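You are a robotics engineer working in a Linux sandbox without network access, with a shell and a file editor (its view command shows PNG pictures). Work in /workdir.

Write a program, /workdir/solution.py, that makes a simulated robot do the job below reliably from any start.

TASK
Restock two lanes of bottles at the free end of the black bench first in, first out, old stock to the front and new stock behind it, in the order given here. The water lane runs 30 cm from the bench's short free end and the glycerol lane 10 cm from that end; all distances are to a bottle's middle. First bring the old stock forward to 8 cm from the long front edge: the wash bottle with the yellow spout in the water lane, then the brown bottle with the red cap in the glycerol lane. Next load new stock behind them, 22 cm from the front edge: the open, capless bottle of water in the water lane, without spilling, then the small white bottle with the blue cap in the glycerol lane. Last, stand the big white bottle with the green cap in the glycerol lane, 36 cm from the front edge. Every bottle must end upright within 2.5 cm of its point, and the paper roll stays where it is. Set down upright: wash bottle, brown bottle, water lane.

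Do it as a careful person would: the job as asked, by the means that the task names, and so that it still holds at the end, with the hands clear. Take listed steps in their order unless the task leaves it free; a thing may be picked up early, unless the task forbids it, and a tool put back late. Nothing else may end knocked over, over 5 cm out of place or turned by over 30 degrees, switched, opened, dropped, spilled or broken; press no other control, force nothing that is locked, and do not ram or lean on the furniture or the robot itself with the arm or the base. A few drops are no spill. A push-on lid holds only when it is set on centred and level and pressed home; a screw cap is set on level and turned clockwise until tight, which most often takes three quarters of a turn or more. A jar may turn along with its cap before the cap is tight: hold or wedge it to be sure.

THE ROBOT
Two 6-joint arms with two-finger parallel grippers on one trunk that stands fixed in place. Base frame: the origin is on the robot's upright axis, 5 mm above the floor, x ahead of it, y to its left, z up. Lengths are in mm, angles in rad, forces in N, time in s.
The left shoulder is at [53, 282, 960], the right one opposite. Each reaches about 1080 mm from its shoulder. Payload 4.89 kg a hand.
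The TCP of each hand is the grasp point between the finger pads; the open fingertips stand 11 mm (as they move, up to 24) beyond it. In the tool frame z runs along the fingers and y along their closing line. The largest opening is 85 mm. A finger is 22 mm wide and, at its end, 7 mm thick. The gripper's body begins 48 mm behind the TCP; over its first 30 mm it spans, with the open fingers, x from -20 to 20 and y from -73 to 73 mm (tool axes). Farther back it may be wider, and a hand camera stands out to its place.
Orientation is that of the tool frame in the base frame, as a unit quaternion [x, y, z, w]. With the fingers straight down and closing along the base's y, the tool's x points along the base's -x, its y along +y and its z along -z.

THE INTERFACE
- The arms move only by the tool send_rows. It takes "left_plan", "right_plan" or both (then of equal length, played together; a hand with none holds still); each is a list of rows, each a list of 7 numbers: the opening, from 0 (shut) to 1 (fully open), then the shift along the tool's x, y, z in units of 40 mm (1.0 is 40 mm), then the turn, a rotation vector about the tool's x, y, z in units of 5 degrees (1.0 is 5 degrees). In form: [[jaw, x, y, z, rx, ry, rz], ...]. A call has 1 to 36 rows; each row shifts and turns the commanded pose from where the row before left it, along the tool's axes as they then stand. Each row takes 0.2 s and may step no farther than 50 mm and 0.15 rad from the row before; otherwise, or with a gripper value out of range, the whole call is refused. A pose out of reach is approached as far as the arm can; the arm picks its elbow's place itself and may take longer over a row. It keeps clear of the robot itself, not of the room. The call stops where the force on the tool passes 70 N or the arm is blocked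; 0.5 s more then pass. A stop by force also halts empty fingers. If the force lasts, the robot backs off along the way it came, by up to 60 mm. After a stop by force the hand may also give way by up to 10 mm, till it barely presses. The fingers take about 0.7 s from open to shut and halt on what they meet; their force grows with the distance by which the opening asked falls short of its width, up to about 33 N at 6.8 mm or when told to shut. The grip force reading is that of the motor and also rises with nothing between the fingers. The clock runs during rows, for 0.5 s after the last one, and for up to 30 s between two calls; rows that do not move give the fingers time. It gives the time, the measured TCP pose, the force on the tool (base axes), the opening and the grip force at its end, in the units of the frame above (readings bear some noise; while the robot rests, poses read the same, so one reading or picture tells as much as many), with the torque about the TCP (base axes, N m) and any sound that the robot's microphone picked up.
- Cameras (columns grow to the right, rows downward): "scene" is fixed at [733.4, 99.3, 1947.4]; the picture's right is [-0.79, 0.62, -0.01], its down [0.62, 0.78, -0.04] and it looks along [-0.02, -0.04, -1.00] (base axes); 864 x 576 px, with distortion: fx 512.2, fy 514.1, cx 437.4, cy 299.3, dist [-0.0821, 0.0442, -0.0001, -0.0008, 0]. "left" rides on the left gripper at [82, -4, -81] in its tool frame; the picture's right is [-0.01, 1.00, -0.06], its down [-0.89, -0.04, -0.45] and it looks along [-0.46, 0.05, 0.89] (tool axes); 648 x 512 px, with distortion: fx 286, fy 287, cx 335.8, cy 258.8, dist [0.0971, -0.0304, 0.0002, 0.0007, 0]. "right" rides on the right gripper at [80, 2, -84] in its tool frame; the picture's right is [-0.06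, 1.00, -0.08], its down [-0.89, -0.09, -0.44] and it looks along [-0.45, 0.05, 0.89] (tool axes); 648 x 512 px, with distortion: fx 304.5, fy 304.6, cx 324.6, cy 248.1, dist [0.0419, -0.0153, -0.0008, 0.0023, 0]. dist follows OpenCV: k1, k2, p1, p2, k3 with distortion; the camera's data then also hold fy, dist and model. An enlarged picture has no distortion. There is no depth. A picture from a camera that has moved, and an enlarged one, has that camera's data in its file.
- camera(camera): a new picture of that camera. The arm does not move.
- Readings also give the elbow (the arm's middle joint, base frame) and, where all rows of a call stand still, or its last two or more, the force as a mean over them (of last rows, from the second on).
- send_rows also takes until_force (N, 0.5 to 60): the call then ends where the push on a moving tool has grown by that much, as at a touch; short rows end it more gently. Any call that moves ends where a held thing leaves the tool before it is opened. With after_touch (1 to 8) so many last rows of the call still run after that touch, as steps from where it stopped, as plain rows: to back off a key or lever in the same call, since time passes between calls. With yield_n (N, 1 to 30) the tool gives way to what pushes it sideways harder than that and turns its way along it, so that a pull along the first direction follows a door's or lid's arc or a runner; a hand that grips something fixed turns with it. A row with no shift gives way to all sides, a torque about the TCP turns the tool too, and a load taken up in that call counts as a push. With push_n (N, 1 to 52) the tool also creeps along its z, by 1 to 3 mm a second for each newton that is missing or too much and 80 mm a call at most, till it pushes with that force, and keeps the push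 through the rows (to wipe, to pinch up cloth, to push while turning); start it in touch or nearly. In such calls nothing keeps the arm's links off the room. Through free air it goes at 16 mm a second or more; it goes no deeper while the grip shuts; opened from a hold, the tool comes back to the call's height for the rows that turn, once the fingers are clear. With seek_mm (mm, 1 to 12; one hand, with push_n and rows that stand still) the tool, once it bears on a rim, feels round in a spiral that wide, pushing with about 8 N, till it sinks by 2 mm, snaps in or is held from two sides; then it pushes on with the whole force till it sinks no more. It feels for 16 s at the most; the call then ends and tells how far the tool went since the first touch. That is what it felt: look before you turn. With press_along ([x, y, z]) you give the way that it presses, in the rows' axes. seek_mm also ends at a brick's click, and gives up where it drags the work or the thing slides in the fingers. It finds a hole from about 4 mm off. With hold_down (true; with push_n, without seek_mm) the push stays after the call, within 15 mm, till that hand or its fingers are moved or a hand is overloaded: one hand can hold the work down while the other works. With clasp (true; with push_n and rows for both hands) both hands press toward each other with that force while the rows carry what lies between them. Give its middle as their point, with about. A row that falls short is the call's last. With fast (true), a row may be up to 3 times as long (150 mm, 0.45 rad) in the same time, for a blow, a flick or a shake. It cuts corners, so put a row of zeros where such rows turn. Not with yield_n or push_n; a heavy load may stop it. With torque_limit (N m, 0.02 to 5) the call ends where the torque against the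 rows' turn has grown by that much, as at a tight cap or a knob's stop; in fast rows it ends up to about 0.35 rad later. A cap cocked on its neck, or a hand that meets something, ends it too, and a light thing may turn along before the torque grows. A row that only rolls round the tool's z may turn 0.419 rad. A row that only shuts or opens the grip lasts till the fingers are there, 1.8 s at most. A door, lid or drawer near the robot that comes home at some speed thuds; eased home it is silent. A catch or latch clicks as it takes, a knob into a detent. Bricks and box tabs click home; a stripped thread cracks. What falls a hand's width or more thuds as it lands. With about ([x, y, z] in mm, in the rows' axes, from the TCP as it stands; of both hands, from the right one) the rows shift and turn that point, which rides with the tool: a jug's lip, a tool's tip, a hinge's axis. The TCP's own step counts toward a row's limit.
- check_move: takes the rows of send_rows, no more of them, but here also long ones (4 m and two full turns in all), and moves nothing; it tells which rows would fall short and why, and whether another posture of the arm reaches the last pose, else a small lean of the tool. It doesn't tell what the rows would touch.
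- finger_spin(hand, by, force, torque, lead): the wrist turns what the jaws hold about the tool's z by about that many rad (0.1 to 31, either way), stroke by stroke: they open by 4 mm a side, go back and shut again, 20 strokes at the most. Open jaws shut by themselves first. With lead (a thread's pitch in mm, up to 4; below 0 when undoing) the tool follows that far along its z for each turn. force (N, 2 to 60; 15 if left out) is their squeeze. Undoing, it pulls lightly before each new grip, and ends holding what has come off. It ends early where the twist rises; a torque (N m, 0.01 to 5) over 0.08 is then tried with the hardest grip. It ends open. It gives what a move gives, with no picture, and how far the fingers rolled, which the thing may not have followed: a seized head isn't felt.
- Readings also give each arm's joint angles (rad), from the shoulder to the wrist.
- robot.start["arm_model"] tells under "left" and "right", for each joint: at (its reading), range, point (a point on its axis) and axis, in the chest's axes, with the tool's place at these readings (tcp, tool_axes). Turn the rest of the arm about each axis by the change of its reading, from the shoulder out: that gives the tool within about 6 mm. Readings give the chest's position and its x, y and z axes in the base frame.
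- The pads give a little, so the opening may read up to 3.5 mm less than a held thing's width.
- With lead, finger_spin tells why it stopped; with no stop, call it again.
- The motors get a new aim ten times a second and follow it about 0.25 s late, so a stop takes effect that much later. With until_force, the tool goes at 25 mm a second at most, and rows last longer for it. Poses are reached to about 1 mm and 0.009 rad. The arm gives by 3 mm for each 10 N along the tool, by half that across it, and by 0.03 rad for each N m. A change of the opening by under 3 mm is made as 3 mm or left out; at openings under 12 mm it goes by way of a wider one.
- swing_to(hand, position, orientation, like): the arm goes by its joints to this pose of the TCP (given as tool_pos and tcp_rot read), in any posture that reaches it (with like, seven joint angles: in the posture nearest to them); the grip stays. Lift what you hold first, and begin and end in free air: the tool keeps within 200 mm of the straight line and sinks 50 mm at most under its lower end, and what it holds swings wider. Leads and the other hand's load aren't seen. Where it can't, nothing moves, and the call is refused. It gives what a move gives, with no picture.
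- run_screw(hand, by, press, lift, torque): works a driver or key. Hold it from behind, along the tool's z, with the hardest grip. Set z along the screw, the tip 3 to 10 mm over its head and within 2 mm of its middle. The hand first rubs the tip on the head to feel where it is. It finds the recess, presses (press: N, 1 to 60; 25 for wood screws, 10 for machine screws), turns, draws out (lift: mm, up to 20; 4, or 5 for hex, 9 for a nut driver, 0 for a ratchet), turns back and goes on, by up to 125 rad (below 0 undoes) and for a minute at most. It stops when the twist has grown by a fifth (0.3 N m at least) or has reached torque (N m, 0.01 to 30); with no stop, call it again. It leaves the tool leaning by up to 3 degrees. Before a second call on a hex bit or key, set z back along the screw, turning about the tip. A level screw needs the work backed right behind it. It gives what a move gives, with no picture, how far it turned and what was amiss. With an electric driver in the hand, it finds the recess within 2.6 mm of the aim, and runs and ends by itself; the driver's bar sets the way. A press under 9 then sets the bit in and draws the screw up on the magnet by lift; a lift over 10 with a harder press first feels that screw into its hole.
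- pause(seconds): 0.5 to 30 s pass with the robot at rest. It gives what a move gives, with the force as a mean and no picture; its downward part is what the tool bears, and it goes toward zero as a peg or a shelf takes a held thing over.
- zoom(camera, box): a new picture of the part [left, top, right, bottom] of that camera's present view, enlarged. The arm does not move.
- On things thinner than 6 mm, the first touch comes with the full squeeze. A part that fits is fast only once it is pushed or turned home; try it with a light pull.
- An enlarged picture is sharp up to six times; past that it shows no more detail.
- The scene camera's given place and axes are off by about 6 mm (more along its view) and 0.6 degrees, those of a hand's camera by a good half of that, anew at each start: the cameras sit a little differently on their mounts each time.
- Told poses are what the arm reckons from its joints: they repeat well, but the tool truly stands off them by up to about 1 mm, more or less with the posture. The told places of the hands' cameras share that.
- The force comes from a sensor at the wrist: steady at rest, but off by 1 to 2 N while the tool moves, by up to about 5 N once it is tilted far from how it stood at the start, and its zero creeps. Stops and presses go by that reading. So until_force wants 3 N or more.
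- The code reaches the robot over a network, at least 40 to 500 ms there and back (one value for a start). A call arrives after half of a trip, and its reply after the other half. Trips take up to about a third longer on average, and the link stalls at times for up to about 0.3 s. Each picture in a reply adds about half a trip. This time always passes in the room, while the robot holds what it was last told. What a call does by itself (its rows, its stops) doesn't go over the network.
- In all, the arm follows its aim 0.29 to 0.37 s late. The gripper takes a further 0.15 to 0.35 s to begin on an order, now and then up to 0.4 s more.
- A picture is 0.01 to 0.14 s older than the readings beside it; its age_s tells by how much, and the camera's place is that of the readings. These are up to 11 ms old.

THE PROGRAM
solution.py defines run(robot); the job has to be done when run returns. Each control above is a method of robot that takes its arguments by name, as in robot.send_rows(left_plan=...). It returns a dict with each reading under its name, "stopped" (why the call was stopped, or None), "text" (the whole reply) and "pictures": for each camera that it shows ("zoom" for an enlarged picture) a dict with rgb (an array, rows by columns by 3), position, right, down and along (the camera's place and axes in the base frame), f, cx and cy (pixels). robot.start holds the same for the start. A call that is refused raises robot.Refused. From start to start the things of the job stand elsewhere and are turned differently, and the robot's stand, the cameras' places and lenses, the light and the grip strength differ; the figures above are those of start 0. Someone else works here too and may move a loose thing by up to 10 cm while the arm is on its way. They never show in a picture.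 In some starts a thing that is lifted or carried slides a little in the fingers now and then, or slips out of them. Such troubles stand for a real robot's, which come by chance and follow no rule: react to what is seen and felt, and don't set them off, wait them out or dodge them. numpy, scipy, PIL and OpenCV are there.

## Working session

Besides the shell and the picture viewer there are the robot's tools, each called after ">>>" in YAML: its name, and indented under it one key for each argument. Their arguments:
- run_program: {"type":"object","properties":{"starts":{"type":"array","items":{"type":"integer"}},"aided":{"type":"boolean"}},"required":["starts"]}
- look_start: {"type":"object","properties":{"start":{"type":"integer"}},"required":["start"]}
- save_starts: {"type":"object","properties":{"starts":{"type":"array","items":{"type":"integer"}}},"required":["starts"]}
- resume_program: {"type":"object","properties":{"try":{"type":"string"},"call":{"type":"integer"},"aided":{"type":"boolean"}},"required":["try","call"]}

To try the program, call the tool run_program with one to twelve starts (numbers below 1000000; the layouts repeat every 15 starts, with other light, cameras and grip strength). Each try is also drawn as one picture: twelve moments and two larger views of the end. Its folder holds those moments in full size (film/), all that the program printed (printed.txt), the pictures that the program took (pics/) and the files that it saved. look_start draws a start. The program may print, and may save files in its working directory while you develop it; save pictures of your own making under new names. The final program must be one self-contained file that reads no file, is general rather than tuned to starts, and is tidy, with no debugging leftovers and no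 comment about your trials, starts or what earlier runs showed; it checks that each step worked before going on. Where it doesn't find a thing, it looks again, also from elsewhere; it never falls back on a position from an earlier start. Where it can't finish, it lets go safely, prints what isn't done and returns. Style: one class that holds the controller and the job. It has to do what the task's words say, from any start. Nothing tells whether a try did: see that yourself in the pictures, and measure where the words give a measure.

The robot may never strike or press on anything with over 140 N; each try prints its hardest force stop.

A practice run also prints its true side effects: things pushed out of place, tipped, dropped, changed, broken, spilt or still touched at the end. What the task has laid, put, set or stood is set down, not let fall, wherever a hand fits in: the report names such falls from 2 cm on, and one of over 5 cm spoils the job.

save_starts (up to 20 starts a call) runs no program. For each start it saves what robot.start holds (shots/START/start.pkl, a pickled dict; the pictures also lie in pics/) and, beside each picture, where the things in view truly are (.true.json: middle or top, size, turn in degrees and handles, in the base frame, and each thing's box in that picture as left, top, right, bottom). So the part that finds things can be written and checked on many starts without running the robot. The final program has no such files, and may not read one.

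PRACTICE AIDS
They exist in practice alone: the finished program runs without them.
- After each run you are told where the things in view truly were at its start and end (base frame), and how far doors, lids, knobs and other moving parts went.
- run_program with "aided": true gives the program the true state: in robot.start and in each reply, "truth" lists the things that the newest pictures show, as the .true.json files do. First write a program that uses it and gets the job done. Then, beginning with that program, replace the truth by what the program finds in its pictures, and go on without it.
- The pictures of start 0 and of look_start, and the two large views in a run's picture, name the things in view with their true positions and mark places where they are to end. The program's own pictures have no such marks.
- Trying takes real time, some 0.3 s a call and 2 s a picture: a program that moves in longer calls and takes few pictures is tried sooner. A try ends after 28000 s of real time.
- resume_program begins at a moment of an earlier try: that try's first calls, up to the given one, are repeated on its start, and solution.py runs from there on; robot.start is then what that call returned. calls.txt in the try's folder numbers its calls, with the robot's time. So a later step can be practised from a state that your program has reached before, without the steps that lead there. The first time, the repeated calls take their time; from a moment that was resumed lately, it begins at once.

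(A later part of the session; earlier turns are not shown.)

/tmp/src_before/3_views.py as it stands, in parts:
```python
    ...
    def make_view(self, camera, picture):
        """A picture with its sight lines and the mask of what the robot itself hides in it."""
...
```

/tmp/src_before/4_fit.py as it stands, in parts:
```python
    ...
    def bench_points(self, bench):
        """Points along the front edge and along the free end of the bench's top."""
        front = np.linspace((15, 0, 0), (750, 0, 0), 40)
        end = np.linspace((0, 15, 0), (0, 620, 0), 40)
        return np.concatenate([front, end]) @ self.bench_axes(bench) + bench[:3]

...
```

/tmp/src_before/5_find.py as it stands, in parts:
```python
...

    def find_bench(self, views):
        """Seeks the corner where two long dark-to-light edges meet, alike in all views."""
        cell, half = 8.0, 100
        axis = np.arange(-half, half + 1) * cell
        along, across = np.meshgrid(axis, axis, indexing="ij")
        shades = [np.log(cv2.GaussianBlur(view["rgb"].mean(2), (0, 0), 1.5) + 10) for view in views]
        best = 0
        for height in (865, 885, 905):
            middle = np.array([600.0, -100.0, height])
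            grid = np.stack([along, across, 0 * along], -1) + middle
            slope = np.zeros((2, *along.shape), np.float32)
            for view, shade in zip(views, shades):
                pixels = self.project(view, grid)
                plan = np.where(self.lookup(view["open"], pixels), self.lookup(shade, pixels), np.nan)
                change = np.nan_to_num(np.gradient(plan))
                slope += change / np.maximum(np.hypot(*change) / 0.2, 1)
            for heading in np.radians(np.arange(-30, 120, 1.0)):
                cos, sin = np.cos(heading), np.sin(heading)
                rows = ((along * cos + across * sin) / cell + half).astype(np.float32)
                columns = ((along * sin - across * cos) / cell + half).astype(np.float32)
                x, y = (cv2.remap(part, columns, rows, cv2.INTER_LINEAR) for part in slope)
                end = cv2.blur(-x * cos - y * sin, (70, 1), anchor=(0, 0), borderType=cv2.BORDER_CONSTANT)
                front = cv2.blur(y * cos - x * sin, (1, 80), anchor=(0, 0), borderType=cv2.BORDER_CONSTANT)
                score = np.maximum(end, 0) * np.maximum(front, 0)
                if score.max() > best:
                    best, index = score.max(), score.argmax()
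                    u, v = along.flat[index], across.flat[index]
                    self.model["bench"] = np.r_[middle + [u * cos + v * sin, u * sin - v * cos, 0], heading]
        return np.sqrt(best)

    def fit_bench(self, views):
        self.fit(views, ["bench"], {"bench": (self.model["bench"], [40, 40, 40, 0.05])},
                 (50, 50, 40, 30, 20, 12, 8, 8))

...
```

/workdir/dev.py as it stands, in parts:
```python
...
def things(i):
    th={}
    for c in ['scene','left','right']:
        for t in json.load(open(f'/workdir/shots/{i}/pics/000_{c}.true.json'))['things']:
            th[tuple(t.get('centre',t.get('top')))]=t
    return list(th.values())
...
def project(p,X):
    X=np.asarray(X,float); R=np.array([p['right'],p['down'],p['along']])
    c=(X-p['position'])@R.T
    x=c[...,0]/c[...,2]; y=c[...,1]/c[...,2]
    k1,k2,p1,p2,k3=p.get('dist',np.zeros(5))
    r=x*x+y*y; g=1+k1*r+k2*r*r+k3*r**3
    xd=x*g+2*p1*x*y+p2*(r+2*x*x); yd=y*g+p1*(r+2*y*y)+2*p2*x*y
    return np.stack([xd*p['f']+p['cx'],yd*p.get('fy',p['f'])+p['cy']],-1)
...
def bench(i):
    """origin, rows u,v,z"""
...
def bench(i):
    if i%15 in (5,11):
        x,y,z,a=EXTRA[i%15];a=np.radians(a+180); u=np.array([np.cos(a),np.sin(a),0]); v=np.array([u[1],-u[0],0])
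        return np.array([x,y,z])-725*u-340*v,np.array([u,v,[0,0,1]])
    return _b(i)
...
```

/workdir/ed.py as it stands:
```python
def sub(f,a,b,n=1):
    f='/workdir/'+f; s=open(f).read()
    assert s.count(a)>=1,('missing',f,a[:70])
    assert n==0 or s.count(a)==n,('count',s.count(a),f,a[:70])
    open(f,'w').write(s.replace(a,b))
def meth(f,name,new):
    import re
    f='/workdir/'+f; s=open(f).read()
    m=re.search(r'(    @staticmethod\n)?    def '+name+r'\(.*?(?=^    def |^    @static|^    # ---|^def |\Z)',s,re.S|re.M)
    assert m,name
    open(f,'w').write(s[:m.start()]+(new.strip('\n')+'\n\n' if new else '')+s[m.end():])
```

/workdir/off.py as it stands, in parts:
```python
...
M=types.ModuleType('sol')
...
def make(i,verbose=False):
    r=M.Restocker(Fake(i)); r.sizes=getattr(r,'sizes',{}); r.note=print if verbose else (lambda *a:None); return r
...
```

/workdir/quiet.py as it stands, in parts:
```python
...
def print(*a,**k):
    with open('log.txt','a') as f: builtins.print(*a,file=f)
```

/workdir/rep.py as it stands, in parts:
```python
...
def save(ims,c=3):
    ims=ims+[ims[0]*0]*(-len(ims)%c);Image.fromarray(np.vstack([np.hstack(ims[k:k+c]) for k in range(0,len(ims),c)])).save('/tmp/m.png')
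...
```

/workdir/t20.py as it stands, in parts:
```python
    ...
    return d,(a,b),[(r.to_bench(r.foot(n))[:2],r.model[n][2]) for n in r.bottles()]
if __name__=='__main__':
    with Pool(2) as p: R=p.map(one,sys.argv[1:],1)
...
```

View /workdir/runs/022_start429/film.png

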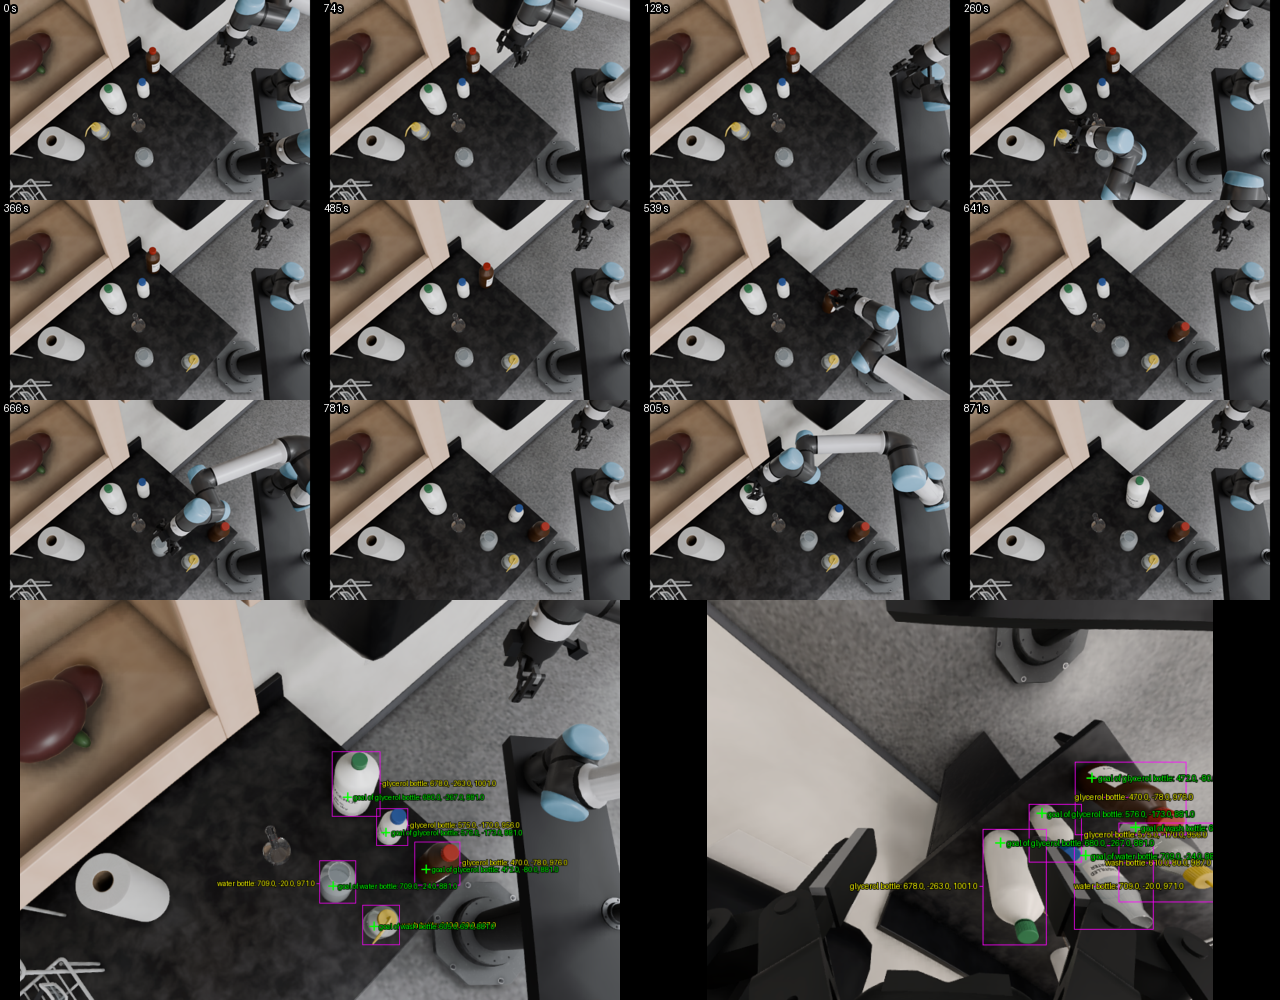

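```bash
cd /workdir && cat src/*.py > solution.py && python3 -m py_compile solution.py && wc -l solution.py && awk 'length>118{print FILENAME": "FNR": "length}' solution.py; grep -n "open(\|pickle\|truth\|import \|print(" solution.py; python3 -m pyflakes solution.py 2>&1 | head; python3 - <<'EOF'
import ast,re,collections
s=open('/workdir/solution.py').read();t=ast.parse(s)
c=collections.Counter(re.findall(r'[A-Za-z_]\w*',s))
names=[n.name for n in ast.walk(t) if isinstance(n,ast.FunctionDef)]+[x.id for n in t.body if isinstance(n,ast.Assign) for g in n.targets for x in ast.walk(g) if isinstance(x,ast.Name)]
print('unused top:',[n for n in names if c[n]<2])
for f in ast.walk(t):
    if isinstance(f,ast.FunctionDef):
        st={x.id for x in ast.walk(f) if isinstance(x,ast.Name) and isinstance(x.ctx,ast.Store)}|{a.arg for a in f.args.args}
        ld={x.id for x in ast.walk(f) if isinstance(x,ast.Name) and isinstance(x.ctx,ast.Load)}
        u=st-ld-{'_'}
        if u: print(f.name,u)
print([type(n).__name__+':'+n.name for n in t.body if isinstance(n,(ast.ClassDef,ast.FunctionDef))])
print('trailing ws',len(re.findall(r' +\n',s)),'triple blank',s.count('\n\n\n\n'),repr(s[-60:]))
EOF
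sed -n 74,84p solution.py; md5sum solution.py; head -c 600 runs/022_start429/calls.txt; grep -n -i "stop" runs/022_start429/calls.txt | head -5 | cut -c1-250
```

```text
1132 solution.py
8:from contextlib import suppress
10:import cv2
11:import numpy as np
12:from scipy import ndimage
13:from scipy.interpolate import BSpline
14:from scipy.spatial.distance import cdist
15:from scipy.spatial.transform import Rotation
1123:            print(f"Stopped: {trouble}. Not in place: {', '.join(undone) or 'none'}.")
1128:            print("All five bottles stand in their places.")
python3.13: No module named pyflakes
unused top: ['__init__']
['ClassDef:Restocker', 'FunctionDef:run']
trailing ws 0 triple blank 0 ' places.")\n\n\ndef run(robot):\n    Restocker(robot).restock()\n'


class Restocker:
    """Looks at the bench, plans each bottle's way round the other things and moves it."""

    def __init__(self, robot):
        self.robot = robot
        self.reading = robot.start
        self.rng = np.random.default_rng(0)
        # What the cameras measure.  Cameras: shift and turn of the mount.  Bench: its corner
        # and heading.  Bottles: x, y and size.  Oval: how far the wash bottle is out of round.
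073b4043d41a07d400bd3b3f8803fc25  solution.py
1 1.5 s send_rows
2 3.3 s send_rows
3 7.6 s send_rows
4 9.6 s send_rows
5 15.0 s send_rows
6 16.4 s pause
7 16.9 s camera
8 19.5 s send_rows
9 21.0 s pause
10 21.5 s camera
11 25.1 s send_rows
12 26.5 s pause
13 26.9 s camera
14 32.4 s send_rows
15 37.5 s send_rows
16 39.0 s pause
17 39.4 s camera
18 42.9 s send_rows
19 44.3 s pause
20 44.8 s camera
21 48.8 s send_rows
22 50.3 s pause
23 50.7 s camera
24 54.2 s send_rows
25 55.8 s pause
26 56.3 s camera
27 63.0 s send_rows
28 68.9 s send_rows
29 72.4 s send_rows
30 73.8 s pause
31 74.2 s camera
32 76.7 s send_rows
33 78.2 s pause
34 78.6 s cam
```

```bash
cd /workdir && md5sum solution.py && cat src/*.py | md5sum && cp solution.py final_solution_copy.py && ls runs | grep -c "start50[12]"
```

```text
073b4043d41a07d400bd3b3f8803fc25  solution.py
073b4043d41a07d400bd3b3f8803fc25  -
0
```

>>> run_program:
  starts: [5010,5011,5012,5013,5014,5015,5016,5017,5019,5021,5022,5023]

```text
start 5010: the program ran to its end; ended at 435 s after 279 calls; force stops 0; side effects: none; picture: runs/023_start5010/film.png
truly, at the start (base frame, mm): wash bottle middle [937.0, 243.0, 978.0], turned -150.0 degrees; wash worktop top [1071.0, 370.0, 875.0], turned -128.0 degrees; glycerol bottle middle [681.0, -185.0, 970.0], turned 31.0 degrees; water bottle middle [752.0, 328.0, 965.0], turned 99.0 degrees; glycerol bottle middle [794.0, 9.0, 950.0], turned -99.0 degrees; glycerol bottle middle [917.0, 100.0, 995.0], turned 57.0 degrees
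truly, at the end (base frame, mm): wash bottle middle [602.0, 215.0, 978.0], turned -121.0 degrees; wash worktop top [1071.0, 370.0, 875.0], turned -128.0 degrees; glycerol bottle middle [471.0, 47.0, 970.0], turned 33.0 degrees; water bottle middle [707.0, 118.0, 965.0], turned 97.0 degrees; glycerol bottle middle [584.0, -39.0, 950.0], turned -89.0 degrees; glycerol bottle middle [695.0, -126.0, 995.0], turned 49.0 degrees
All five bottles stand in their places.

start 5011: the program ran to its end; ended at 452 s after 289 calls; force stops 0; side effects: none; picture: runs/023_start5011/film.png
truly, at the start (base frame, mm): wash bottle middle [805.0, -637.0, 984.0], turned 163.0 degrees; wash worktop top [1010.0, -574.0, 886.0], turned -176.0 degrees; glycerol bottle middle [370.0, -778.0, 981.0], turned -43.0 degrees; water bottle middle [735.0, -490.0, 976.0], turned -159.0 degrees; glycerol bottle middle [508.0, -730.0, 961.0], turned -152.0 degrees; glycerol bottle middle [719.0, -762.0, 1006.0], turned -6.0 degrees
truly, at the end (base frame, mm): wash bottle middle [578.0, -330.0, 984.0], turned -175.0 degrees; wash worktop top [1010.0, -574.0, 886.0], turned -176.0 degrees; glycerol bottle middle [368.0, -347.0, 981.0], turned -20.0 degrees; water bottle middle [578.0, -474.0, 976.0], turned -159.0 degrees; glycerol bottle middle [378.0, -486.0, 961.0], turned -149.0 degrees; glycerol bottle middle [387.0, -627.0, 1006.0], turned -52.0 degrees
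All five bottles stand in their places.

start 5012: the program ran to its end; ended at 557 s after 287 calls; force stops 0; side effects: none; picture: runs/023_start5012/film.png
truly, at the start (base frame, mm): wash bottle middle [976.0, -8.0, 977.0], turned -147.0 degrees; wash worktop top [1095.0, 186.0, 879.0], turned -135.0 degrees; glycerol bottle middle [773.0, -440.0, 974.0], turned 64.0 degrees; water bottle middle [826.0, 49.0, 969.0], turned 80.0 degrees; glycerol bottle middle [825.0, -282.0, 954.0], turned 1.0 degrees; glycerol bottle middle [1007.0, -169.0, 999.0], turned -148.0 degrees; empty jar middle [772.0, 233.0, 949.0], turned -9.0 degrees
truly, at the end (base frame, mm): wash bottle middle [608.0, 89.0, 977.0], turned -132.0 degrees; wash worktop top [1095.0, 186.0, 879.0], turned -135.0 degrees; glycerol bottle middle [461.0, -60.0, 974.0], turned 103.0 degrees; water bottle middle [703.0, -19.0, 969.0], turned 81.0 degrees; glycerol bottle middle [559.0, -160.0, 954.0], turned 22.0 degrees; glycerol bottle middle [660.0, -258.0, 999.0], turned -168.0 degrees
All five bottles stand in their places.

start 5013: the program ran to its end; ended at 526 s after 319 calls; force stops 0; side effects: none; picture: runs/023_start5013/film.png
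truly, at the start (base frame, mm): wash bottle middle [989.0, -7.0, 984.0], turned -151.0 degrees; wash worktop top [1105.0, 151.0, 875.0], turned -136.0 degrees; glycerol bottle middle [713.0, -344.0, 970.0], turned 175.0 degrees; water bottle middle [856.0, 34.0, 965.0], turned 17.0 degrees; glycerol bottle middle [792.0, -218.0, 950.0], turned 141.0 degrees; glycerol bottle middle [918.0, -150.0, 995.0], turned -17.0 degrees
truly, at the end (base frame, mm): wash bottle middle [625.0, 58.0, 984.0], turned -146.0 degrees; wash worktop top [1105.0, 151.0, 875.0], turned -136.0 degrees; glycerol bottle middle [471.0, -85.0, 970.0], turned 173.0 degrees; water bottle middle [711.0, -48.0, 965.0], turned 17.0 degrees; glycerol bottle middle [566.0, -188.0, 950.0], turned 158.0 degrees; glycerol bottle middle [665.0, -290.0, 995.0], turned -11.0 degrees
All five bottles stand in their places.

start 5014: the program ran to its end; ended at 548 s after 389 calls; force stops 0; side effects: none; picture: runs/023_start5014/film.png
truly, at the start (base frame, mm): wash bottle middle [971.0, -83.0, 992.0], turned -134.0 degrees; wash worktop top [1088.0, 120.0, 888.0], turned -137.0 degrees; glycerol bottle middle [698.0, -469.0, 983.0], turned 143.0 degrees; water bottle middle [804.0, -24.0, 978.0], turned 60.0 degrees; glycerol bottle middle [787.0, -308.0, 963.0], turned 99.0 degrees; glycerol bottle middle [937.0, -232.0, 1008.0], turned -45.0 degrees; lid middle [931.0, 189.0, 1154.0], turned -54.0 degrees; laundry detergent middle [931.0, 189.0, 1029.0], turned -54.0 degrees
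truly, at the end (base frame, mm): wash bottle middle [592.0, 41.0, 992.0], turned -113.0 degrees; wash worktop top [1088.0, 120.0, 888.0], turned -137.0 degrees; glycerol bottle middle [446.0, -104.0, 983.0], turned -176.0 degrees; water bottle middle [687.0, -73.0, 978.0], turned 64.0 degrees; glycerol bottle middle [539.0, -206.0, 963.0], turned 114.0 degrees; glycerol bottle middle [635.0, -309.0, 1008.0], turned -59.0 degrees
All five bottles stand in their places.

start 5015: the program ran to its end; ended at 505 s after 284 calls; force stops 0; side effects: none; picture: runs/023_start5015/film.png
truly, at the start (base frame, mm): wash bottle middle [1027.0, 246.0, 992.0], turned -127.0 degrees; glycerol bottle middle [768.0, -146.0, 978.0], turned -122.0 degrees; water bottle middle [848.0, 281.0, 973.0], turned 149.0 degrees; glycerol bottle middle [850.0, -29.0, 958.0], turned 139.0 degrees; glycerol bottle middle [964.0, 76.0, 1003.0], turned 88.0 degrees
truly, at the end (base frame, mm): wash bottle middle [641.0, 151.0, 992.0], turned -143.0 degrees; wash worktop top [1113.0, 290.0, 883.0], turned -131.0 degrees; glycerol bottle middle [502.0, -6.0, 978.0], turned -123.0 degrees; water bottle middle [739.0, 54.0, 973.0], turned 151.0 degrees; glycerol bottle middle [607.0, -98.0, 958.0], turned 144.0 degrees; glycerol bottle middle [713.0, -187.0, 1003.0], turned 78.0 degrees
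All five bottles stand in their places.

start 5016: the program ran to its end; ended at 557 s after 350 calls; force stops 0; side effects: none; picture: runs/023_start5016/film.png
truly, at the start (base frame, mm): wash bottle middle [959.0, 114.0, 986.0], turned -137.0 degrees; wash worktop top [1082.0, 141.0, 876.0], turned -137.0 degrees; glycerol bottle middle [763.0, -265.0, 970.0], turned 57.0 degrees; water bottle middle [799.0, 203.0, 965.0], turned -96.0 degrees; glycerol bottle middle [808.0, -141.0, 950.0], turned -69.0 degrees; glycerol bottle middle [919.0, -79.0, 995.0], turned 133.0 degrees
truly, at the end (base frame, mm): wash bottle middle [596.0, 49.0, 986.0], turned -153.0 degrees; wash worktop top [1082.0, 141.0, 876.0], turned -137.0 degrees; glycerol bottle middle [444.0, -91.0, 970.0], turned 52.0 degrees; water bottle middle [686.0, -55.0, 965.0], turned -98.0 degrees; glycerol bottle middle [539.0, -192.0, 950.0], turned -52.0 degrees; glycerol bottle middle [635.0, -294.0, 995.0], turned 136.0 degrees
All five bottles stand in their places.

start 5017: the program ran to its end; ended at 420 s after 268 calls; force stops 0; side effects: none; picture: runs/023_start5017/film.png
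truly, at the start (base frame, mm): wash bottle middle [939.0, -23.0, 973.0], turned -149.0 degrees; glycerol bottle middle [644.0, -378.0, 970.0], turned -115.0 degrees; water bottle middle [780.0, 120.0, 965.0], turned 78.0 degrees; glycerol bottle middle [748.0, -226.0, 950.0], turned 131.0 degrees; glycerol bottle middle [887.0, -159.0, 995.0], turned 131.0 degrees
truly, at the end (base frame, mm): wash bottle middle [652.0, 8.0, 973.0], turned -150.0 degrees; glycerol bottle middle [493.0, -127.0, 970.0], turned -113.0 degrees; water bottle middle [737.0, -102.0, 965.0], turned 74.0 degrees; glycerol bottle middle [585.0, -233.0, 950.0], turned 122.0 degrees; glycerol bottle middle [675.0, -339.0, 995.0], turned 125.0 degrees
All five bottles stand in their places.

start 5019: the program ran to its end; ended at 562 s after 331 calls; force stops 0; side effects: none; picture: runs/023_start5019/film.png
truly, at the start (base frame, mm): wash bottle middle [1049.0, -33.0, 987.0], turned -124.0 degrees; wash worktop top [1086.0, 209.0, 881.0], turned -132.0 degrees; glycerol bottle middle [814.0, -448.0, 976.0], turned -118.0 degrees; water bottle middle [815.0, 65.0, 971.0], turned -69.0 degrees; glycerol bottle middle [854.0, -290.0, 956.0], turned 65.0 degrees; glycerol bottle middle [991.0, -203.0, 1001.0], turned 143.0 degrees
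truly, at the end (base frame, mm): wash bottle middle [600.0, 79.0, 987.0], turned -92.0 degrees; wash worktop top [1086.0, 209.0, 881.0], turned -132.0 degrees; glycerol bottle middle [468.0, -78.0, 976.0], turned -79.0 degrees; water bottle middle [707.0, -20.0, 971.0], turned -71.0 degrees; glycerol bottle middle [573.0, -170.0, 956.0], turned 89.0 degrees; glycerol bottle middle [677.0, -263.0, 1001.0], turned 136.0 degrees
All five bottles stand in their places.

start 5021: the program ran to its end; ended at 508 s after 272 calls; force stops 0; side effects: none; picture: runs/023_start5021/film.png
truly, at the start (base frame, mm): wash bottle middle [877.0, -30.0, 985.0], turned -166.0 degrees; wash worktop top [1090.0, 67.0, 880.0], turned -142.0 degrees; glycerol bottle middle [646.0, -375.0, 974.0], turned 172.0 degrees; water bottle middle [755.0, 69.0, 969.0], turned -147.0 degrees; glycerol bottle middle [742.0, -275.0, 954.0], turned -92.0 degrees; glycerol bottle middle [921.0, -194.0, 999.0], turned -63.0 degrees
truly, at the end (base frame, mm): wash bottle middle [599.0, 20.0, 985.0], turned -160.0 degrees; wash worktop top [1090.0, 67.0, 880.0], turned -142.0 degrees; glycerol bottle middle [433.0, -108.0, 974.0], turned 171.0 degrees; water bottle middle [677.0, -93.0, 969.0], turned -152.0 degrees; glycerol bottle middle [521.0, -218.0, 954.0], turned -77.0 degrees; glycerol bottle middle [608.0, -328.0, 999.0], turned -56.0 degrees
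All five bottles stand in their places.

start 5022: the program ran to its end; ended at 5 s after 3 calls; force stops 0; side effects: none; picture: runs/023_start5022/film.png
truly, at the start (base frame, mm): wash bottle middle [889.0, 94.0, 993.0], turned -138.0 degrees; glycerol bottle middle [692.0, -307.0, 978.0], turned 53.0 degrees; water bottle middle [728.0, 206.0, 973.0], turned 79.0 degrees; glycerol bottle middle [758.0, -153.0, 958.0], turned 179.0 degrees; glycerol bottle middle [944.0, -41.0, 1003.0], turned -55.0 degrees; specimen jar middle [855.0, -288.0, 933.0], turned 64.0 degrees
truly, at the end (base frame, mm): wash bottle middle [889.0, 94.0, 993.0], turned -138.0 degrees; glycerol bottle middle [692.0, -307.0, 978.0], turned 53.0 degrees; water bottle middle [728.0, 206.0, 973.0], turned 79.0 degrees; glycerol bottle middle [758.0, -153.0, 958.0], turned 179.0 degrees; glycerol bottle middle [944.0, -41.0, 1003.0], turned -55.0 degrees
Stopped: a hand can't get back to its resting place. Not in place: wash bottle, brown bottle, open water bottle, small white bottle, big white bottle.

start 5023: the program ran to its end; ended at 436 s after 277 calls; force stops 0; side effects: none; picture: runs/023_start5023/film.png
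truly, at the start (base frame, mm): wash bottle middle [963.0, 132.0, 985.0], turned -154.0 degrees; glycerol bottle middle [675.0, -214.0, 980.0], turned 35.0 degrees; water bottle middle [794.0, 192.0, 975.0], turned -55.0 degrees; glycerol bottle middle [741.0, -114.0, 960.0], turned -161.0 degrees; glycerol bottle middle [892.0, -43.0, 1005.0], turned 133.0 degrees; specimen jar middle [806.0, -399.0, 935.0], turned -130.0 degrees
truly, at the end (base frame, mm): wash bottle middle [594.0, 105.0, 985.0], turned -171.0 degrees; wash worktop top [1075.0, 198.0, 885.0], turned -137.0 degrees; glycerol bottle middle [437.0, -33.0, 980.0], turned 35.0 degrees; water bottle middle [681.0, 2.0, 975.0], turned -64.0 degrees; glycerol bottle middle [535.0, -135.0, 960.0], turned -162.0 degrees; glycerol bottle middle [628.0, -237.0, 1005.0], turned 138.0 degrees
All five bottles stand in their places.
```

```bash
cd /workdir && cat runs/023_start5022/calls.txt; ls runs/023_start5022/pics; cat off.py; ls shots | wc -l
```

```text
1 1.1 s send_rows
2 2.5 s send_rows
3 4.9 s send_rows
000_left.json
000_left.png
000_right.json
000_right.png
000_scene.json
000_scene.png
import glob,re,time,sys
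from dev import *
import types
M=types.ModuleType('sol')
exec(compile(''.join(open(f).read() for f in sorted(glob.glob('/workdir/src/*.py'))),'sol','exec'),M.__dict__)
np.set_printoptions(suppress=True,linewidth=200,precision=2)
from scipy.spatial.transform import Rotation as Rot
class Fake:
    class Refused(Exception): pass
    def __init__(s,i): s.start=load(i)
def make(i,verbose=False):
    r=M.Restocker(Fake(i)); r.sizes=getattr(r,'sizes',{}); r.note=print if verbose else (lambda *a:None); return r
def views_of(r,i,d):
    s=load(i);out=[];mount={}
    for h in M.SIDES:
        p=s['pictures'][h];A=Rot.from_quat(s[h+'_tcp_rot']).as_matrix().T
        mount[h]=(A@(p['position']-s[h+'_tool_pos']),np.array([p['right'],p['down'],p['along']])@A.T)
    for p in pics(d):
        r.pose={'left':np.array([380,450,1260,0,np.pi/2,0]),'right':np.array([380,-400,1260,0,np.pi/2,0])}
        h=p['camera']
        if h in mount:
            A=mount[h][1].T@np.array([p['right'],p['down'],p['along']]);z=A[2]
            ps=np.r_[p['position']-mount[h][0]@A,np.arctan2(z[1],z[0]),np.arcsin(-z[2]),0];B=r.tool_axes(ps);ps[5]=np.arctan2(A[0]@B[1],A[0]@B[0]);r.pose[h]=ps
        out.append(r.make_view(h,p))
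    return out
60
```

>>> save_starts:
  starts: [5022]

```text
shots/5022: start.pkl, pics/000_scene.true.json, pics/000_right.true.json, pics/000_left.true.json
```

```bash
cd /workdir && cat dev.py | head -40; cat > t25.py <<'EOF'
from rep import *
i=int(sys.argv[1]);r=make(i)
V=[r.make_view(c,p) for c,p in r.robot.start['pictures'].items()]
print(r.find_bench(V),r.model['bench'],r.pose)
ims=[]
for v in V:
    im=v['rgb'].copy();im[~v['open'],0]=150
    for p in r.project(v,r.bench_points(r.model['bench'])): cv2.circle(im,tuple(p.clip(-999,1999).astype(int).tolist()),3,(0,255,0),-1)
    ims.append(cv2.resize(im,(600,430)))
save(ims,3)
EOF
python3 t25.py 5022; python3 - <<'EOF'
import os;os.chdir('/workdir')
from rep import *
for i in (12,27,42,57):
    r=make(i);V=[r.make_view(c,p) for c,p in r.robot.start['pictures'].items()];print(i,r.find_bench(V),r.model['bench'])
EOF
```

```text
import json,pickle,numpy as np,cv2
def load(i): return pickle.load(open(f'/workdir/shots/{i}/start.pkl','rb'))
def things(i):
    th={}
    for c in ['scene','left','right']:
        for t in json.load(open(f'/workdir/shots/{i}/pics/000_{c}.true.json'))['things']:
            th[tuple(t.get('centre',t.get('top')))]=t
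    return list(th.values())
def kind(t):
    if t['name']=='wash bottle': return 'wash'
    if t['name']=='water bottle': return 'water'
    if t['name']=='glycerol bottle': return {150:'small',190:'brown',240:'big'}[int(round(t['size'][2]/10)*10)]
    return t['name']
def project(p,X):
    X=np.asarray(X,float); R=np.array([p['right'],p['down'],p['along']])
    c=(X-p['position'])@R.T
    x=c[...,0]/c[...,2]; y=c[...,1]/c[...,2]
    k1,k2,p1,p2,k3=p.get('dist',np.zeros(5))
    r=x*x+y*y; g=1+k1*r+k2*r*r+k3*r**3
    xd=x*g+2*p1*x*y+p2*(r+2*x*x); yd=y*g+p1*(r+2*y*y)+2*p2*x*y
    return np.stack([xd*p['f']+p['cx'],yd*p.get('fy',p['f'])+p['cy']],-1)
def ray(p,uv):
    K=np.array([[p['f'],0,p['cx']],[0,p.get('fy',p['f']),p['cy']],[0,0,1]])
    n=cv2.undistortPoints(np.array(uv,float).reshape(-1,1,2),K,np.array(p.get('dist',np.zeros(5)),float)).reshape(-1,2)
    d=n[:,:1]*np.array(p['right'])+n[:,1:]*np.array(p['down'])+np.array(p['along'])
    return d/np.linalg.norm(d,axis=1,keepdims=True)
GOALS={0:((476,43),(696,-131),875),9:((472,-80),(680,-267),881)}
def bench(i):
    """origin, rows u,v,z"""
    for t in things(i%15):
        if 'top' in t and i%15 not in GOALS:
            a=np.radians(t['yaw']+180); u=np.array([np.cos(a),np.sin(a),0]); v=np.array([u[1],-u[0],0])
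            return np.array(t['top'])-725*u-340*v,np.array([u,v,[0,0,1]])
    if i%15 in GOALS:
        a,b,z=GOALS[i%15]; v=np.array([b[0]-a[0],b[1]-a[1],0.]); v/=np.linalg.norm(v); u=np.array([-v[1],v[0],0])
        return np.array([*a,z])-100*u-80*v,np.array([u,v,[0,0,1]])
def tri(obs):
    A=np.zeros((3,3));b=np.zeros(3);L=[]
    for i,uv in obs:
        p=load(i)['pictures']['scene'];o,R=bench(i)
0.16507779896771713 [226.65 -20.8  865.     0.79] {'left': array([ 386.9 ,  583.9 , 1237.5 ,   -0.  ,    1.57,   -0.  ]), 'right': array([ 538.2 , -349.2 , 1220.6 ,   -0.  ,    1.57,   -0.  ])}
12 0.3118493142400043 [ 317.16 -111.31  885.      0.79]
27 0.3643822810083216 [ 311.45 -100.62  865.      0.77]
42 0.34628166594615795 [ 322.56 -112.13  885.      0.77]
57 0.30963625720334764 [ 311.5  -116.97  865.      0.79]
```

View /tmp/m.png

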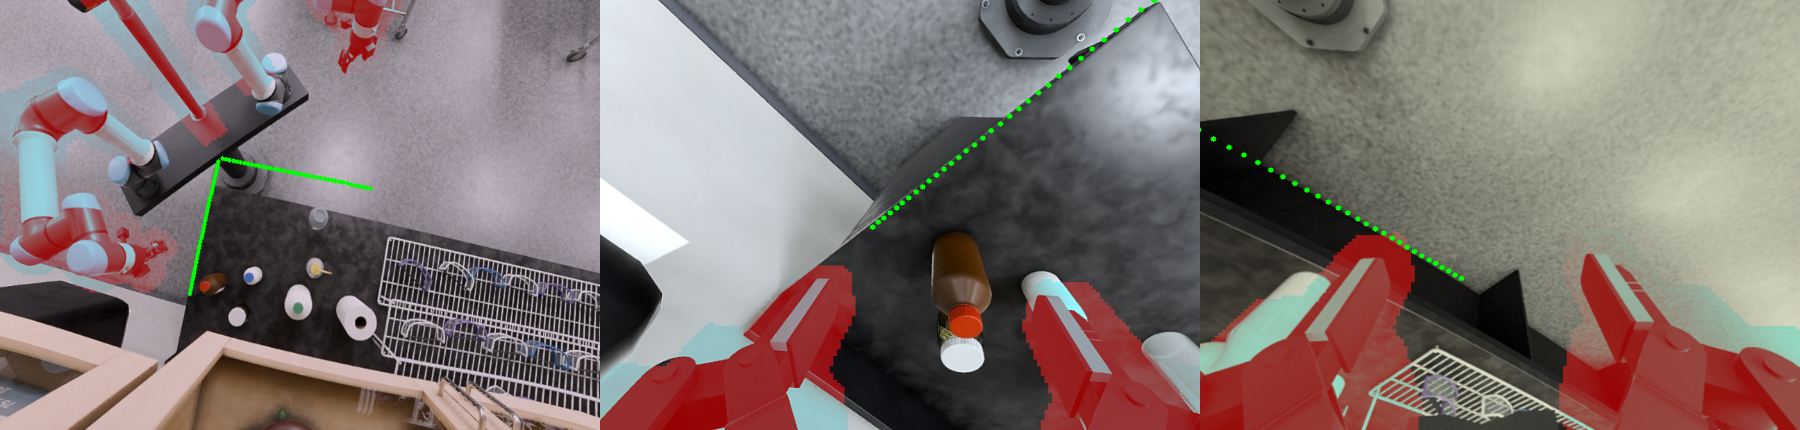

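```bash
cd /workdir && df -h . | tail -1; du -sh shots runs
```

```text
/dev/vda        252G  7.2G   74G   9% /
296M	shots
5.5G	runs
```

>>> save_starts:
  starts: [7005,7006,7007,7008,7009,7010,7011,7012,7013,7014,7015,7016,7017,7018,7019,7020,7021,7022,7023,7024]

```text
shots/7005: start.pkl, pics/000_scene.true.json, pics/000_right.true.json, pics/000_left.true.json
shots/7006: start.pkl, pics/000_scene.true.json, pics/000_right.true.json, pics/000_left.true.json
shots/7007: start.pkl, pics/000_scene.true.json, pics/000_right.true.json, pics/000_left.true.json
shots/7008: start.pkl, pics/000_scene.true.json, pics/000_right.true.json, pics/000_left.true.json
shots/7009: start.pkl, pics/000_scene.true.json, pics/000_right.true.json, pics/000_left.true.json
shots/7010: start.pkl, pics/000_scene.true.json, pics/000_right.true.json, pics/000_left.true.json
shots/7011: start.pkl, pics/000_scene.true.json, pics/000_right.true.json, pics/000_left.true.json
shots/7012: start.pkl, pics/000_scene.true.json, pics/000_right.true.json, pics/000_left.true.json
shots/7013: start.pkl, pics/000_scene.true.json, pics/000_right.true.json, pics/000_left.true.json
shots/7014: start.pkl, pics/000_scene.true.json, pics/000_right.true.json, pics/000_left.true.json
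shots/7015: start.pkl, pics/000_scene.true.json, pics/000_right.true.json, pics/000_left.true.json
shots/7016: start.pkl, pics/000_scene.true.json, pics/000_right.true.json, pics/000_left.true.json
shots/7017: start.pkl, pics/000_scene.true.json, pics/000_right.true.json, pics/000_left.true.json
shots/7018: start.pkl, pics/000_scene.true.json, pics/000_right.true.json, pics/000_left.true.json
shots/7019: start.pkl, pics/000_scene.true.json, pics/000_right.true.json, pics/000_left.true.json
shots/7020: start.pkl, pics/000_scene.true.json, pics/000_right.true.json, pics/000_left.true.json
shots/7021: start.pkl, pics/000_scene.true.json, pics/000_right.true.json, pics/000_left.true.json
shots/7022: start.pkl, pics/000_scene.true.json, pics/000_right.true.json, pics/000_left.true.json
shots/7023: start.pkl, pics/000_scene.true.json, pics/000_right.true.json, pics/000_left.true.json
shots/7024: start.pkl, pics/000_scene.true.json, pics/000_right.true.json, pics/000_left.true.json
```

>>> save_starts:
  starts: [7025,7026,7027,7028,7029,7030,7031,7032,7033,7034,7035,7036,7037,7038,7039,7040,7041,7042,7043,7044]

```text
shots/7025: start.pkl, pics/000_scene.true.json, pics/000_right.true.json, pics/000_left.true.json
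shots/7026: start.pkl, pics/000_scene.true.json, pics/000_right.true.json, pics/000_left.true.json
shots/7027: start.pkl, pics/000_scene.true.json, pics/000_right.true.json, pics/000_left.true.json
shots/7028: start.pkl, pics/000_scene.true.json, pics/000_right.true.json, pics/000_left.true.json
shots/7029: start.pkl, pics/000_scene.true.json, pics/000_right.true.json, pics/000_left.true.json
shots/7030: start.pkl, pics/000_scene.true.json, pics/000_right.true.json, pics/000_left.true.json
shots/7031: start.pkl, pics/000_scene.true.json, pics/000_right.true.json, pics/000_left.true.json
shots/7032: start.pkl, pics/000_scene.true.json, pics/000_right.true.json, pics/000_left.true.json
shots/7033: start.pkl, pics/000_scene.true.json, pics/000_right.true.json, pics/000_left.true.json
shots/7034: start.pkl, pics/000_scene.true.json, pics/000_right.true.json, pics/000_left.true.json
shots/7035: start.pkl, pics/000_scene.true.json, pics/000_right.true.json, pics/000_left.true.json
shots/7036: start.pkl, pics/000_scene.true.json, pics/000_right.true.json, pics/000_left.true.json
shots/7037: start.pkl, pics/000_scene.true.json, pics/000_right.true.json, pics/000_left.true.json
shots/7038: start.pkl, pics/000_scene.true.json, pics/000_right.true.json, pics/000_left.true.json
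shots/7039: start.pkl, pics/000_scene.true.json, pics/000_right.true.json, pics/000_left.true.json
shots/7040: start.pkl, pics/000_scene.true.json, pics/000_right.true.json, pics/000_left.true.json
shots/7041: start.pkl, pics/000_scene.true.json, pics/000_right.true.json, pics/000_left.true.json
shots/7042: start.pkl, pics/000_scene.true.json, pics/000_right.true.json, pics/000_left.true.json
shots/7043: start.pkl, pics/000_scene.true.json, pics/000_right.true.json, pics/000_left.true.json
shots/7044: start.pkl, pics/000_scene.true.json, pics/000_right.true.json, pics/000_left.true.json
```

>>> save_starts:
  starts: [7045,7046,7047,7048,7049,7050,7051,7052,7053,7054,7055,7056,7057,7058,7059,7060,7061,7062,7063,7064]

```text
shots/7045: start.pkl, pics/000_scene.true.json, pics/000_right.true.json, pics/000_left.true.json
shots/7046: start.pkl, pics/000_scene.true.json, pics/000_right.true.json, pics/000_left.true.json
shots/7047: start.pkl, pics/000_scene.true.json, pics/000_right.true.json, pics/000_left.true.json
shots/7048: start.pkl, pics/000_scene.true.json, pics/000_right.true.json, pics/000_left.true.json
shots/7049: start.pkl, pics/000_scene.true.json, pics/000_right.true.json, pics/000_left.true.json
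shots/7050: start.pkl, pics/000_scene.true.json, pics/000_right.true.json, pics/000_left.true.json
shots/7051: start.pkl, pics/000_scene.true.json, pics/000_right.true.json, pics/000_left.true.json
shots/7052: start.pkl, pics/000_scene.true.json, pics/000_right.true.json, pics/000_left.true.json
shots/7053: start.pkl, pics/000_scene.true.json, pics/000_right.true.json, pics/000_left.true.json
shots/7054: start.pkl, pics/000_scene.true.json, pics/000_right.true.json, pics/000_left.true.json
shots/7055: start.pkl, pics/000_scene.true.json, pics/000_right.true.json, pics/000_left.true.json
shots/7056: start.pkl, pics/000_scene.true.json, pics/000_right.true.json, pics/000_left.true.json
shots/7057: start.pkl, pics/000_scene.true.json, pics/000_right.true.json, pics/000_left.true.json
shots/7058: start.pkl, pics/000_scene.true.json, pics/000_right.true.json, pics/000_left.true.json
shots/7059: start.pkl, pics/000_scene.true.json, pics/000_right.true.json, pics/000_left.true.json
shots/7060: start.pkl, pics/000_scene.true.json, pics/000_right.true.json, pics/000_left.true.json
shots/7061: start.pkl, pics/000_scene.true.json, pics/000_right.true.json, pics/000_left.true.json
shots/7062: start.pkl, pics/000_scene.true.json, pics/000_right.true.json, pics/000_left.true.json
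shots/7063: start.pkl, pics/000_scene.true.json, pics/000_right.true.json, pics/000_left.true.json
shots/7064: start.pkl, pics/000_scene.true.json, pics/000_right.true.json, pics/000_left.true.json
```

>>> save_starts:
  starts: [7065,7066,7067,7068,7069,7070,7071,7072,7073,7074,7075,7076,7077,7078,7079,7080,7081,7082,7083,7084]

```text
shots/7065: start.pkl, pics/000_scene.true.json, pics/000_right.true.json, pics/000_left.true.json
shots/7066: start.pkl, pics/000_scene.true.json, pics/000_right.true.json, pics/000_left.true.json
shots/7067: start.pkl, pics/000_scene.true.json, pics/000_right.true.json, pics/000_left.true.json
shots/7068: start.pkl, pics/000_scene.true.json, pics/000_right.true.json, pics/000_left.true.json
shots/7069: start.pkl, pics/000_scene.true.json, pics/000_right.true.json, pics/000_left.true.json
shots/7070: start.pkl, pics/000_scene.true.json, pics/000_right.true.json, pics/000_left.true.json
shots/7071: start.pkl, pics/000_scene.true.json, pics/000_right.true.json, pics/000_left.true.json
shots/7072: start.pkl, pics/000_scene.true.json, pics/000_right.true.json, pics/000_left.true.json
shots/7073: start.pkl, pics/000_scene.true.json, pics/000_right.true.json, pics/000_left.true.json
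shots/7074: start.pkl, pics/000_scene.true.json, pics/000_right.true.json, pics/000_left.true.json
shots/7075: start.pkl, pics/000_scene.true.json, pics/000_right.true.json, pics/000_left.true.json
shots/7076: start.pkl, pics/000_scene.true.json, pics/000_right.true.json, pics/000_left.true.json
shots/7077: start.pkl, pics/000_scene.true.json, pics/000_right.true.json, pics/000_left.true.json
shots/7078: start.pkl, pics/000_scene.true.json, pics/000_right.true.json, pics/000_left.true.json
shots/7079: start.pkl, pics/000_scene.true.json, pics/000_right.true.json, pics/000_left.true.json
shots/7080: start.pkl, pics/000_scene.true.json, pics/000_right.true.json, pics/000_left.true.json
shots/7081: start.pkl, pics/000_scene.true.json, pics/000_right.true.json, pics/000_left.true.json
shots/7082: start.pkl, pics/000_scene.true.json, pics/000_right.true.json, pics/000_left.true.json
shots/7083: start.pkl, pics/000_scene.true.json, pics/000_right.true.json, pics/000_left.true.json
shots/7084: start.pkl, pics/000_scene.true.json, pics/000_right.true.json, pics/000_left.true.json
```

>>> save_starts:
  starts: [7085,7086,7087,7088,7089,7090,7091,7092,7093,7094,7095,7096,7097,7098,7099,7100,7101,7102,7103,7104]

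```text
shots/7085: start.pkl, pics/000_scene.true.json, pics/000_right.true.json, pics/000_left.true.json
shots/7086: start.pkl, pics/000_scene.true.json, pics/000_right.true.json, pics/000_left.true.json
shots/7087: start.pkl, pics/000_scene.true.json, pics/000_right.true.json, pics/000_left.true.json
shots/7088: start.pkl, pics/000_scene.true.json, pics/000_right.true.json, pics/000_left.true.json
shots/7089: start.pkl, pics/000_scene.true.json, pics/000_right.true.json, pics/000_left.true.json
shots/7090: start.pkl, pics/000_scene.true.json, pics/000_right.true.json, pics/000_left.true.json
shots/7091: start.pkl, pics/000_scene.true.json, pics/000_right.true.json, pics/000_left.true.json
shots/7092: start.pkl, pics/000_scene.true.json, pics/000_right.true.json, pics/000_left.true.json
shots/7093: start.pkl, pics/000_scene.true.json, pics/000_right.true.json, pics/000_left.true.json
shots/7094: start.pkl, pics/000_scene.true.json, pics/000_right.true.json, pics/000_left.true.json
shots/7095: start.pkl, pics/000_scene.true.json, pics/000_right.true.json, pics/000_left.true.json
shots/7096: start.pkl, pics/000_scene.true.json, pics/000_right.true.json, pics/000_left.true.json
shots/7097: start.pkl, pics/000_scene.true.json, pics/000_right.true.json, pics/000_left.true.json
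shots/7098: start.pkl, pics/000_scene.true.json, pics/000_right.true.json, pics/000_left.true.json
shots/7099: start.pkl, pics/000_scene.true.json, pics/000_right.true.json, pics/000_left.true.json
shots/7100: start.pkl, pics/000_scene.true.json, pics/000_right.true.json, pics/000_left.true.json
shots/7101: start.pkl, pics/000_scene.true.json, pics/000_right.true.json, pics/000_left.true.json
shots/7102: start.pkl, pics/000_scene.true.json, pics/000_right.true.json, pics/000_left.true.json
shots/7103: start.pkl, pics/000_scene.true.json, pics/000_right.true.json, pics/000_left.true.json
shots/7104: start.pkl, pics/000_scene.true.json, pics/000_right.true.json, pics/000_left.true.json
```

>>> save_starts:
  starts: [7105,7106,7107,7108,7109,7110,7111,7112,7113,7114,7115,7116,7117,7118,7119,7120,7121,7122,7123,7124]

```text
shots/7105: start.pkl, pics/000_scene.true.json, pics/000_right.true.json, pics/000_left.true.json
shots/7106: start.pkl, pics/000_scene.true.json, pics/000_right.true.json, pics/000_left.true.json
shots/7107: start.pkl, pics/000_scene.true.json, pics/000_right.true.json, pics/000_left.true.json
shots/7108: start.pkl, pics/000_scene.true.json, pics/000_right.true.json, pics/000_left.true.json
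shots/7109: start.pkl, pics/000_scene.true.json, pics/000_right.true.json, pics/000_left.true.json
shots/7110: start.pkl, pics/000_scene.true.json, pics/000_right.true.json, pics/000_left.true.json
shots/7111: start.pkl, pics/000_scene.true.json, pics/000_right.true.json, pics/000_left.true.json
shots/7112: start.pkl, pics/000_scene.true.json, pics/000_right.true.json, pics/000_left.true.json
shots/7113: start.pkl, pics/000_scene.true.json, pics/000_right.true.json, pics/000_left.true.json
shots/7114: start.pkl, pics/000_scene.true.json, pics/000_right.true.json, pics/000_left.true.json
shots/7115: start.pkl, pics/000_scene.true.json, pics/000_right.true.json, pics/000_left.true.json
shots/7116: start.pkl, pics/000_scene.true.json, pics/000_right.true.json, pics/000_left.true.json
shots/7117: start.pkl, pics/000_scene.true.json, pics/000_right.true.json, pics/000_left.true.json
shots/7118: start.pkl, pics/000_scene.true.json, pics/000_right.true.json, pics/000_left.true.json
shots/7119: start.pkl, pics/000_scene.true.json, pics/000_right.true.json, pics/000_left.true.json
shots/7120: start.pkl, pics/000_scene.true.json, pics/000_right.true.json, pics/000_left.true.json
shots/7121: start.pkl, pics/000_scene.true.json, pics/000_right.true.json, pics/000_left.true.json
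shots/7122: start.pkl, pics/000_scene.true.json, pics/000_right.true.json, pics/000_left.true.json
shots/7123: start.pkl, pics/000_scene.true.json, pics/000_right.true.json, pics/000_left.true.json
shots/7124: start.pkl, pics/000_scene.true.json, pics/000_right.true.json, pics/000_left.true.json
```

```bash
cd /workdir && python3 - <<'EOF'
from ed import *
sub('src/5_find.py','''                slope += change / np.maximum(np.hypot(*change) / 0.2, 1)
''','''                strength, sight = np.hypot(*change), np.moveaxis(view["position"] - grid, -1, 0)
                # Seen from its light side, an edge may as well be the foot of the bench's dark base.
                doubtful = (change * sight[:2]).sum(0) > 0.1 * sight[2] * strength
                slope += change / np.maximum(strength / 0.2, 1) * np.where(doubtful, 0.25, 1)
''')
EOF
cat > t26.py <<'EOF'
from rep import *
import textwrap,os
from multiprocessing import Pool
t=open('src/5_find.py').read();src=textwrap.dedent(t[t.index('    def find_bench'):t.index('    def fit_bench')])
F={}
for k,s in {'old':src.replace('doubtful, 0.25','doubtful, 1'),'new':src}.items():
    ns={};exec(s,M.__dict__,ns);F[k]=ns['find_bench']
def one(i):
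    r=make(i);V=[r.make_view(c,p) for c,p in r.robot.start['pictures'].items()]
    o,R=TB[i%15];out={}
    for k,f in F.items():
        s=f(r,V);b=r.model['bench'];out[k]=np.r_[s,(R@(b[:3]-o)),np.degrees(b[3]-np.arctan2(R[0,1],R[0,0]))]
    return i,out,{v['camera']:(R@(v['position']-o)).round().astype(int).tolist() for v in V}
TB={k:bench(k) for k in range(15)}
for k in TB:
    if TB[k] is None:
        for j in [int(x) for x in os.listdir('shots') if int(x)%15==k]:
            for t in things(j):
                if 'worktop' in t['name']:
                    a=np.radians(t['yaw']+180); u=np.array([np.cos(a),np.sin(a),0]); v=np.array([u[1],-u[0],0]);TB[k]=np.array(t['top'])-725*u-340*v,np.array([u,v,[0,0,1]])
if __name__=='__main__':
    with Pool(2) as p: R=p.map(one,sorted(map(int,os.listdir('shots'))),4)
    pickle.dump(R,open('/tmp/t26.pkl','wb'))
    for k in F:
        A=np.array([o[k] for i,o,c in R]);print(k,'score pct',np.percentile(A[:,0],[0,2,5,10,25,50]))
        for i,o,c in R:
            if np.abs(o[k][1:3]).max()>30 or abs(o[k][4])>2.5 or o[k][0]<.17: print('  ',i,i%15,o[k],c)
EOF
time OMP_NUM_THREADS=1 OPENBLAS_NUM_THREADS=1 python3 t26.py
```

```text
multiprocessing.pool.RemoteTraceback: 
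"""
Traceback (most recent call last):
  File "/workdir/t26.py", line 10, in one
    o,R=TB[i%15];out={}
    ^^^
TypeError: cannot unpack non-iterable NoneType object
"""

The above exception was the direct cause of the following exception:

Traceback (most recent call last):
  File "/workdir/t26.py", line 22, in <module>
    with Pool(2) as p: R=p.map(one,sorted(map(int,os.listdir('shots'))),4)
                         ~~~~~^^^^^^^^^^^^^^^^^^^^^^^^^^^^^^^^^^^^^^^^^^^^
TypeError: cannot unpack non-iterable NoneType object

real	0m50.394s
user	1m36.223s
sys	0m1.428s
```

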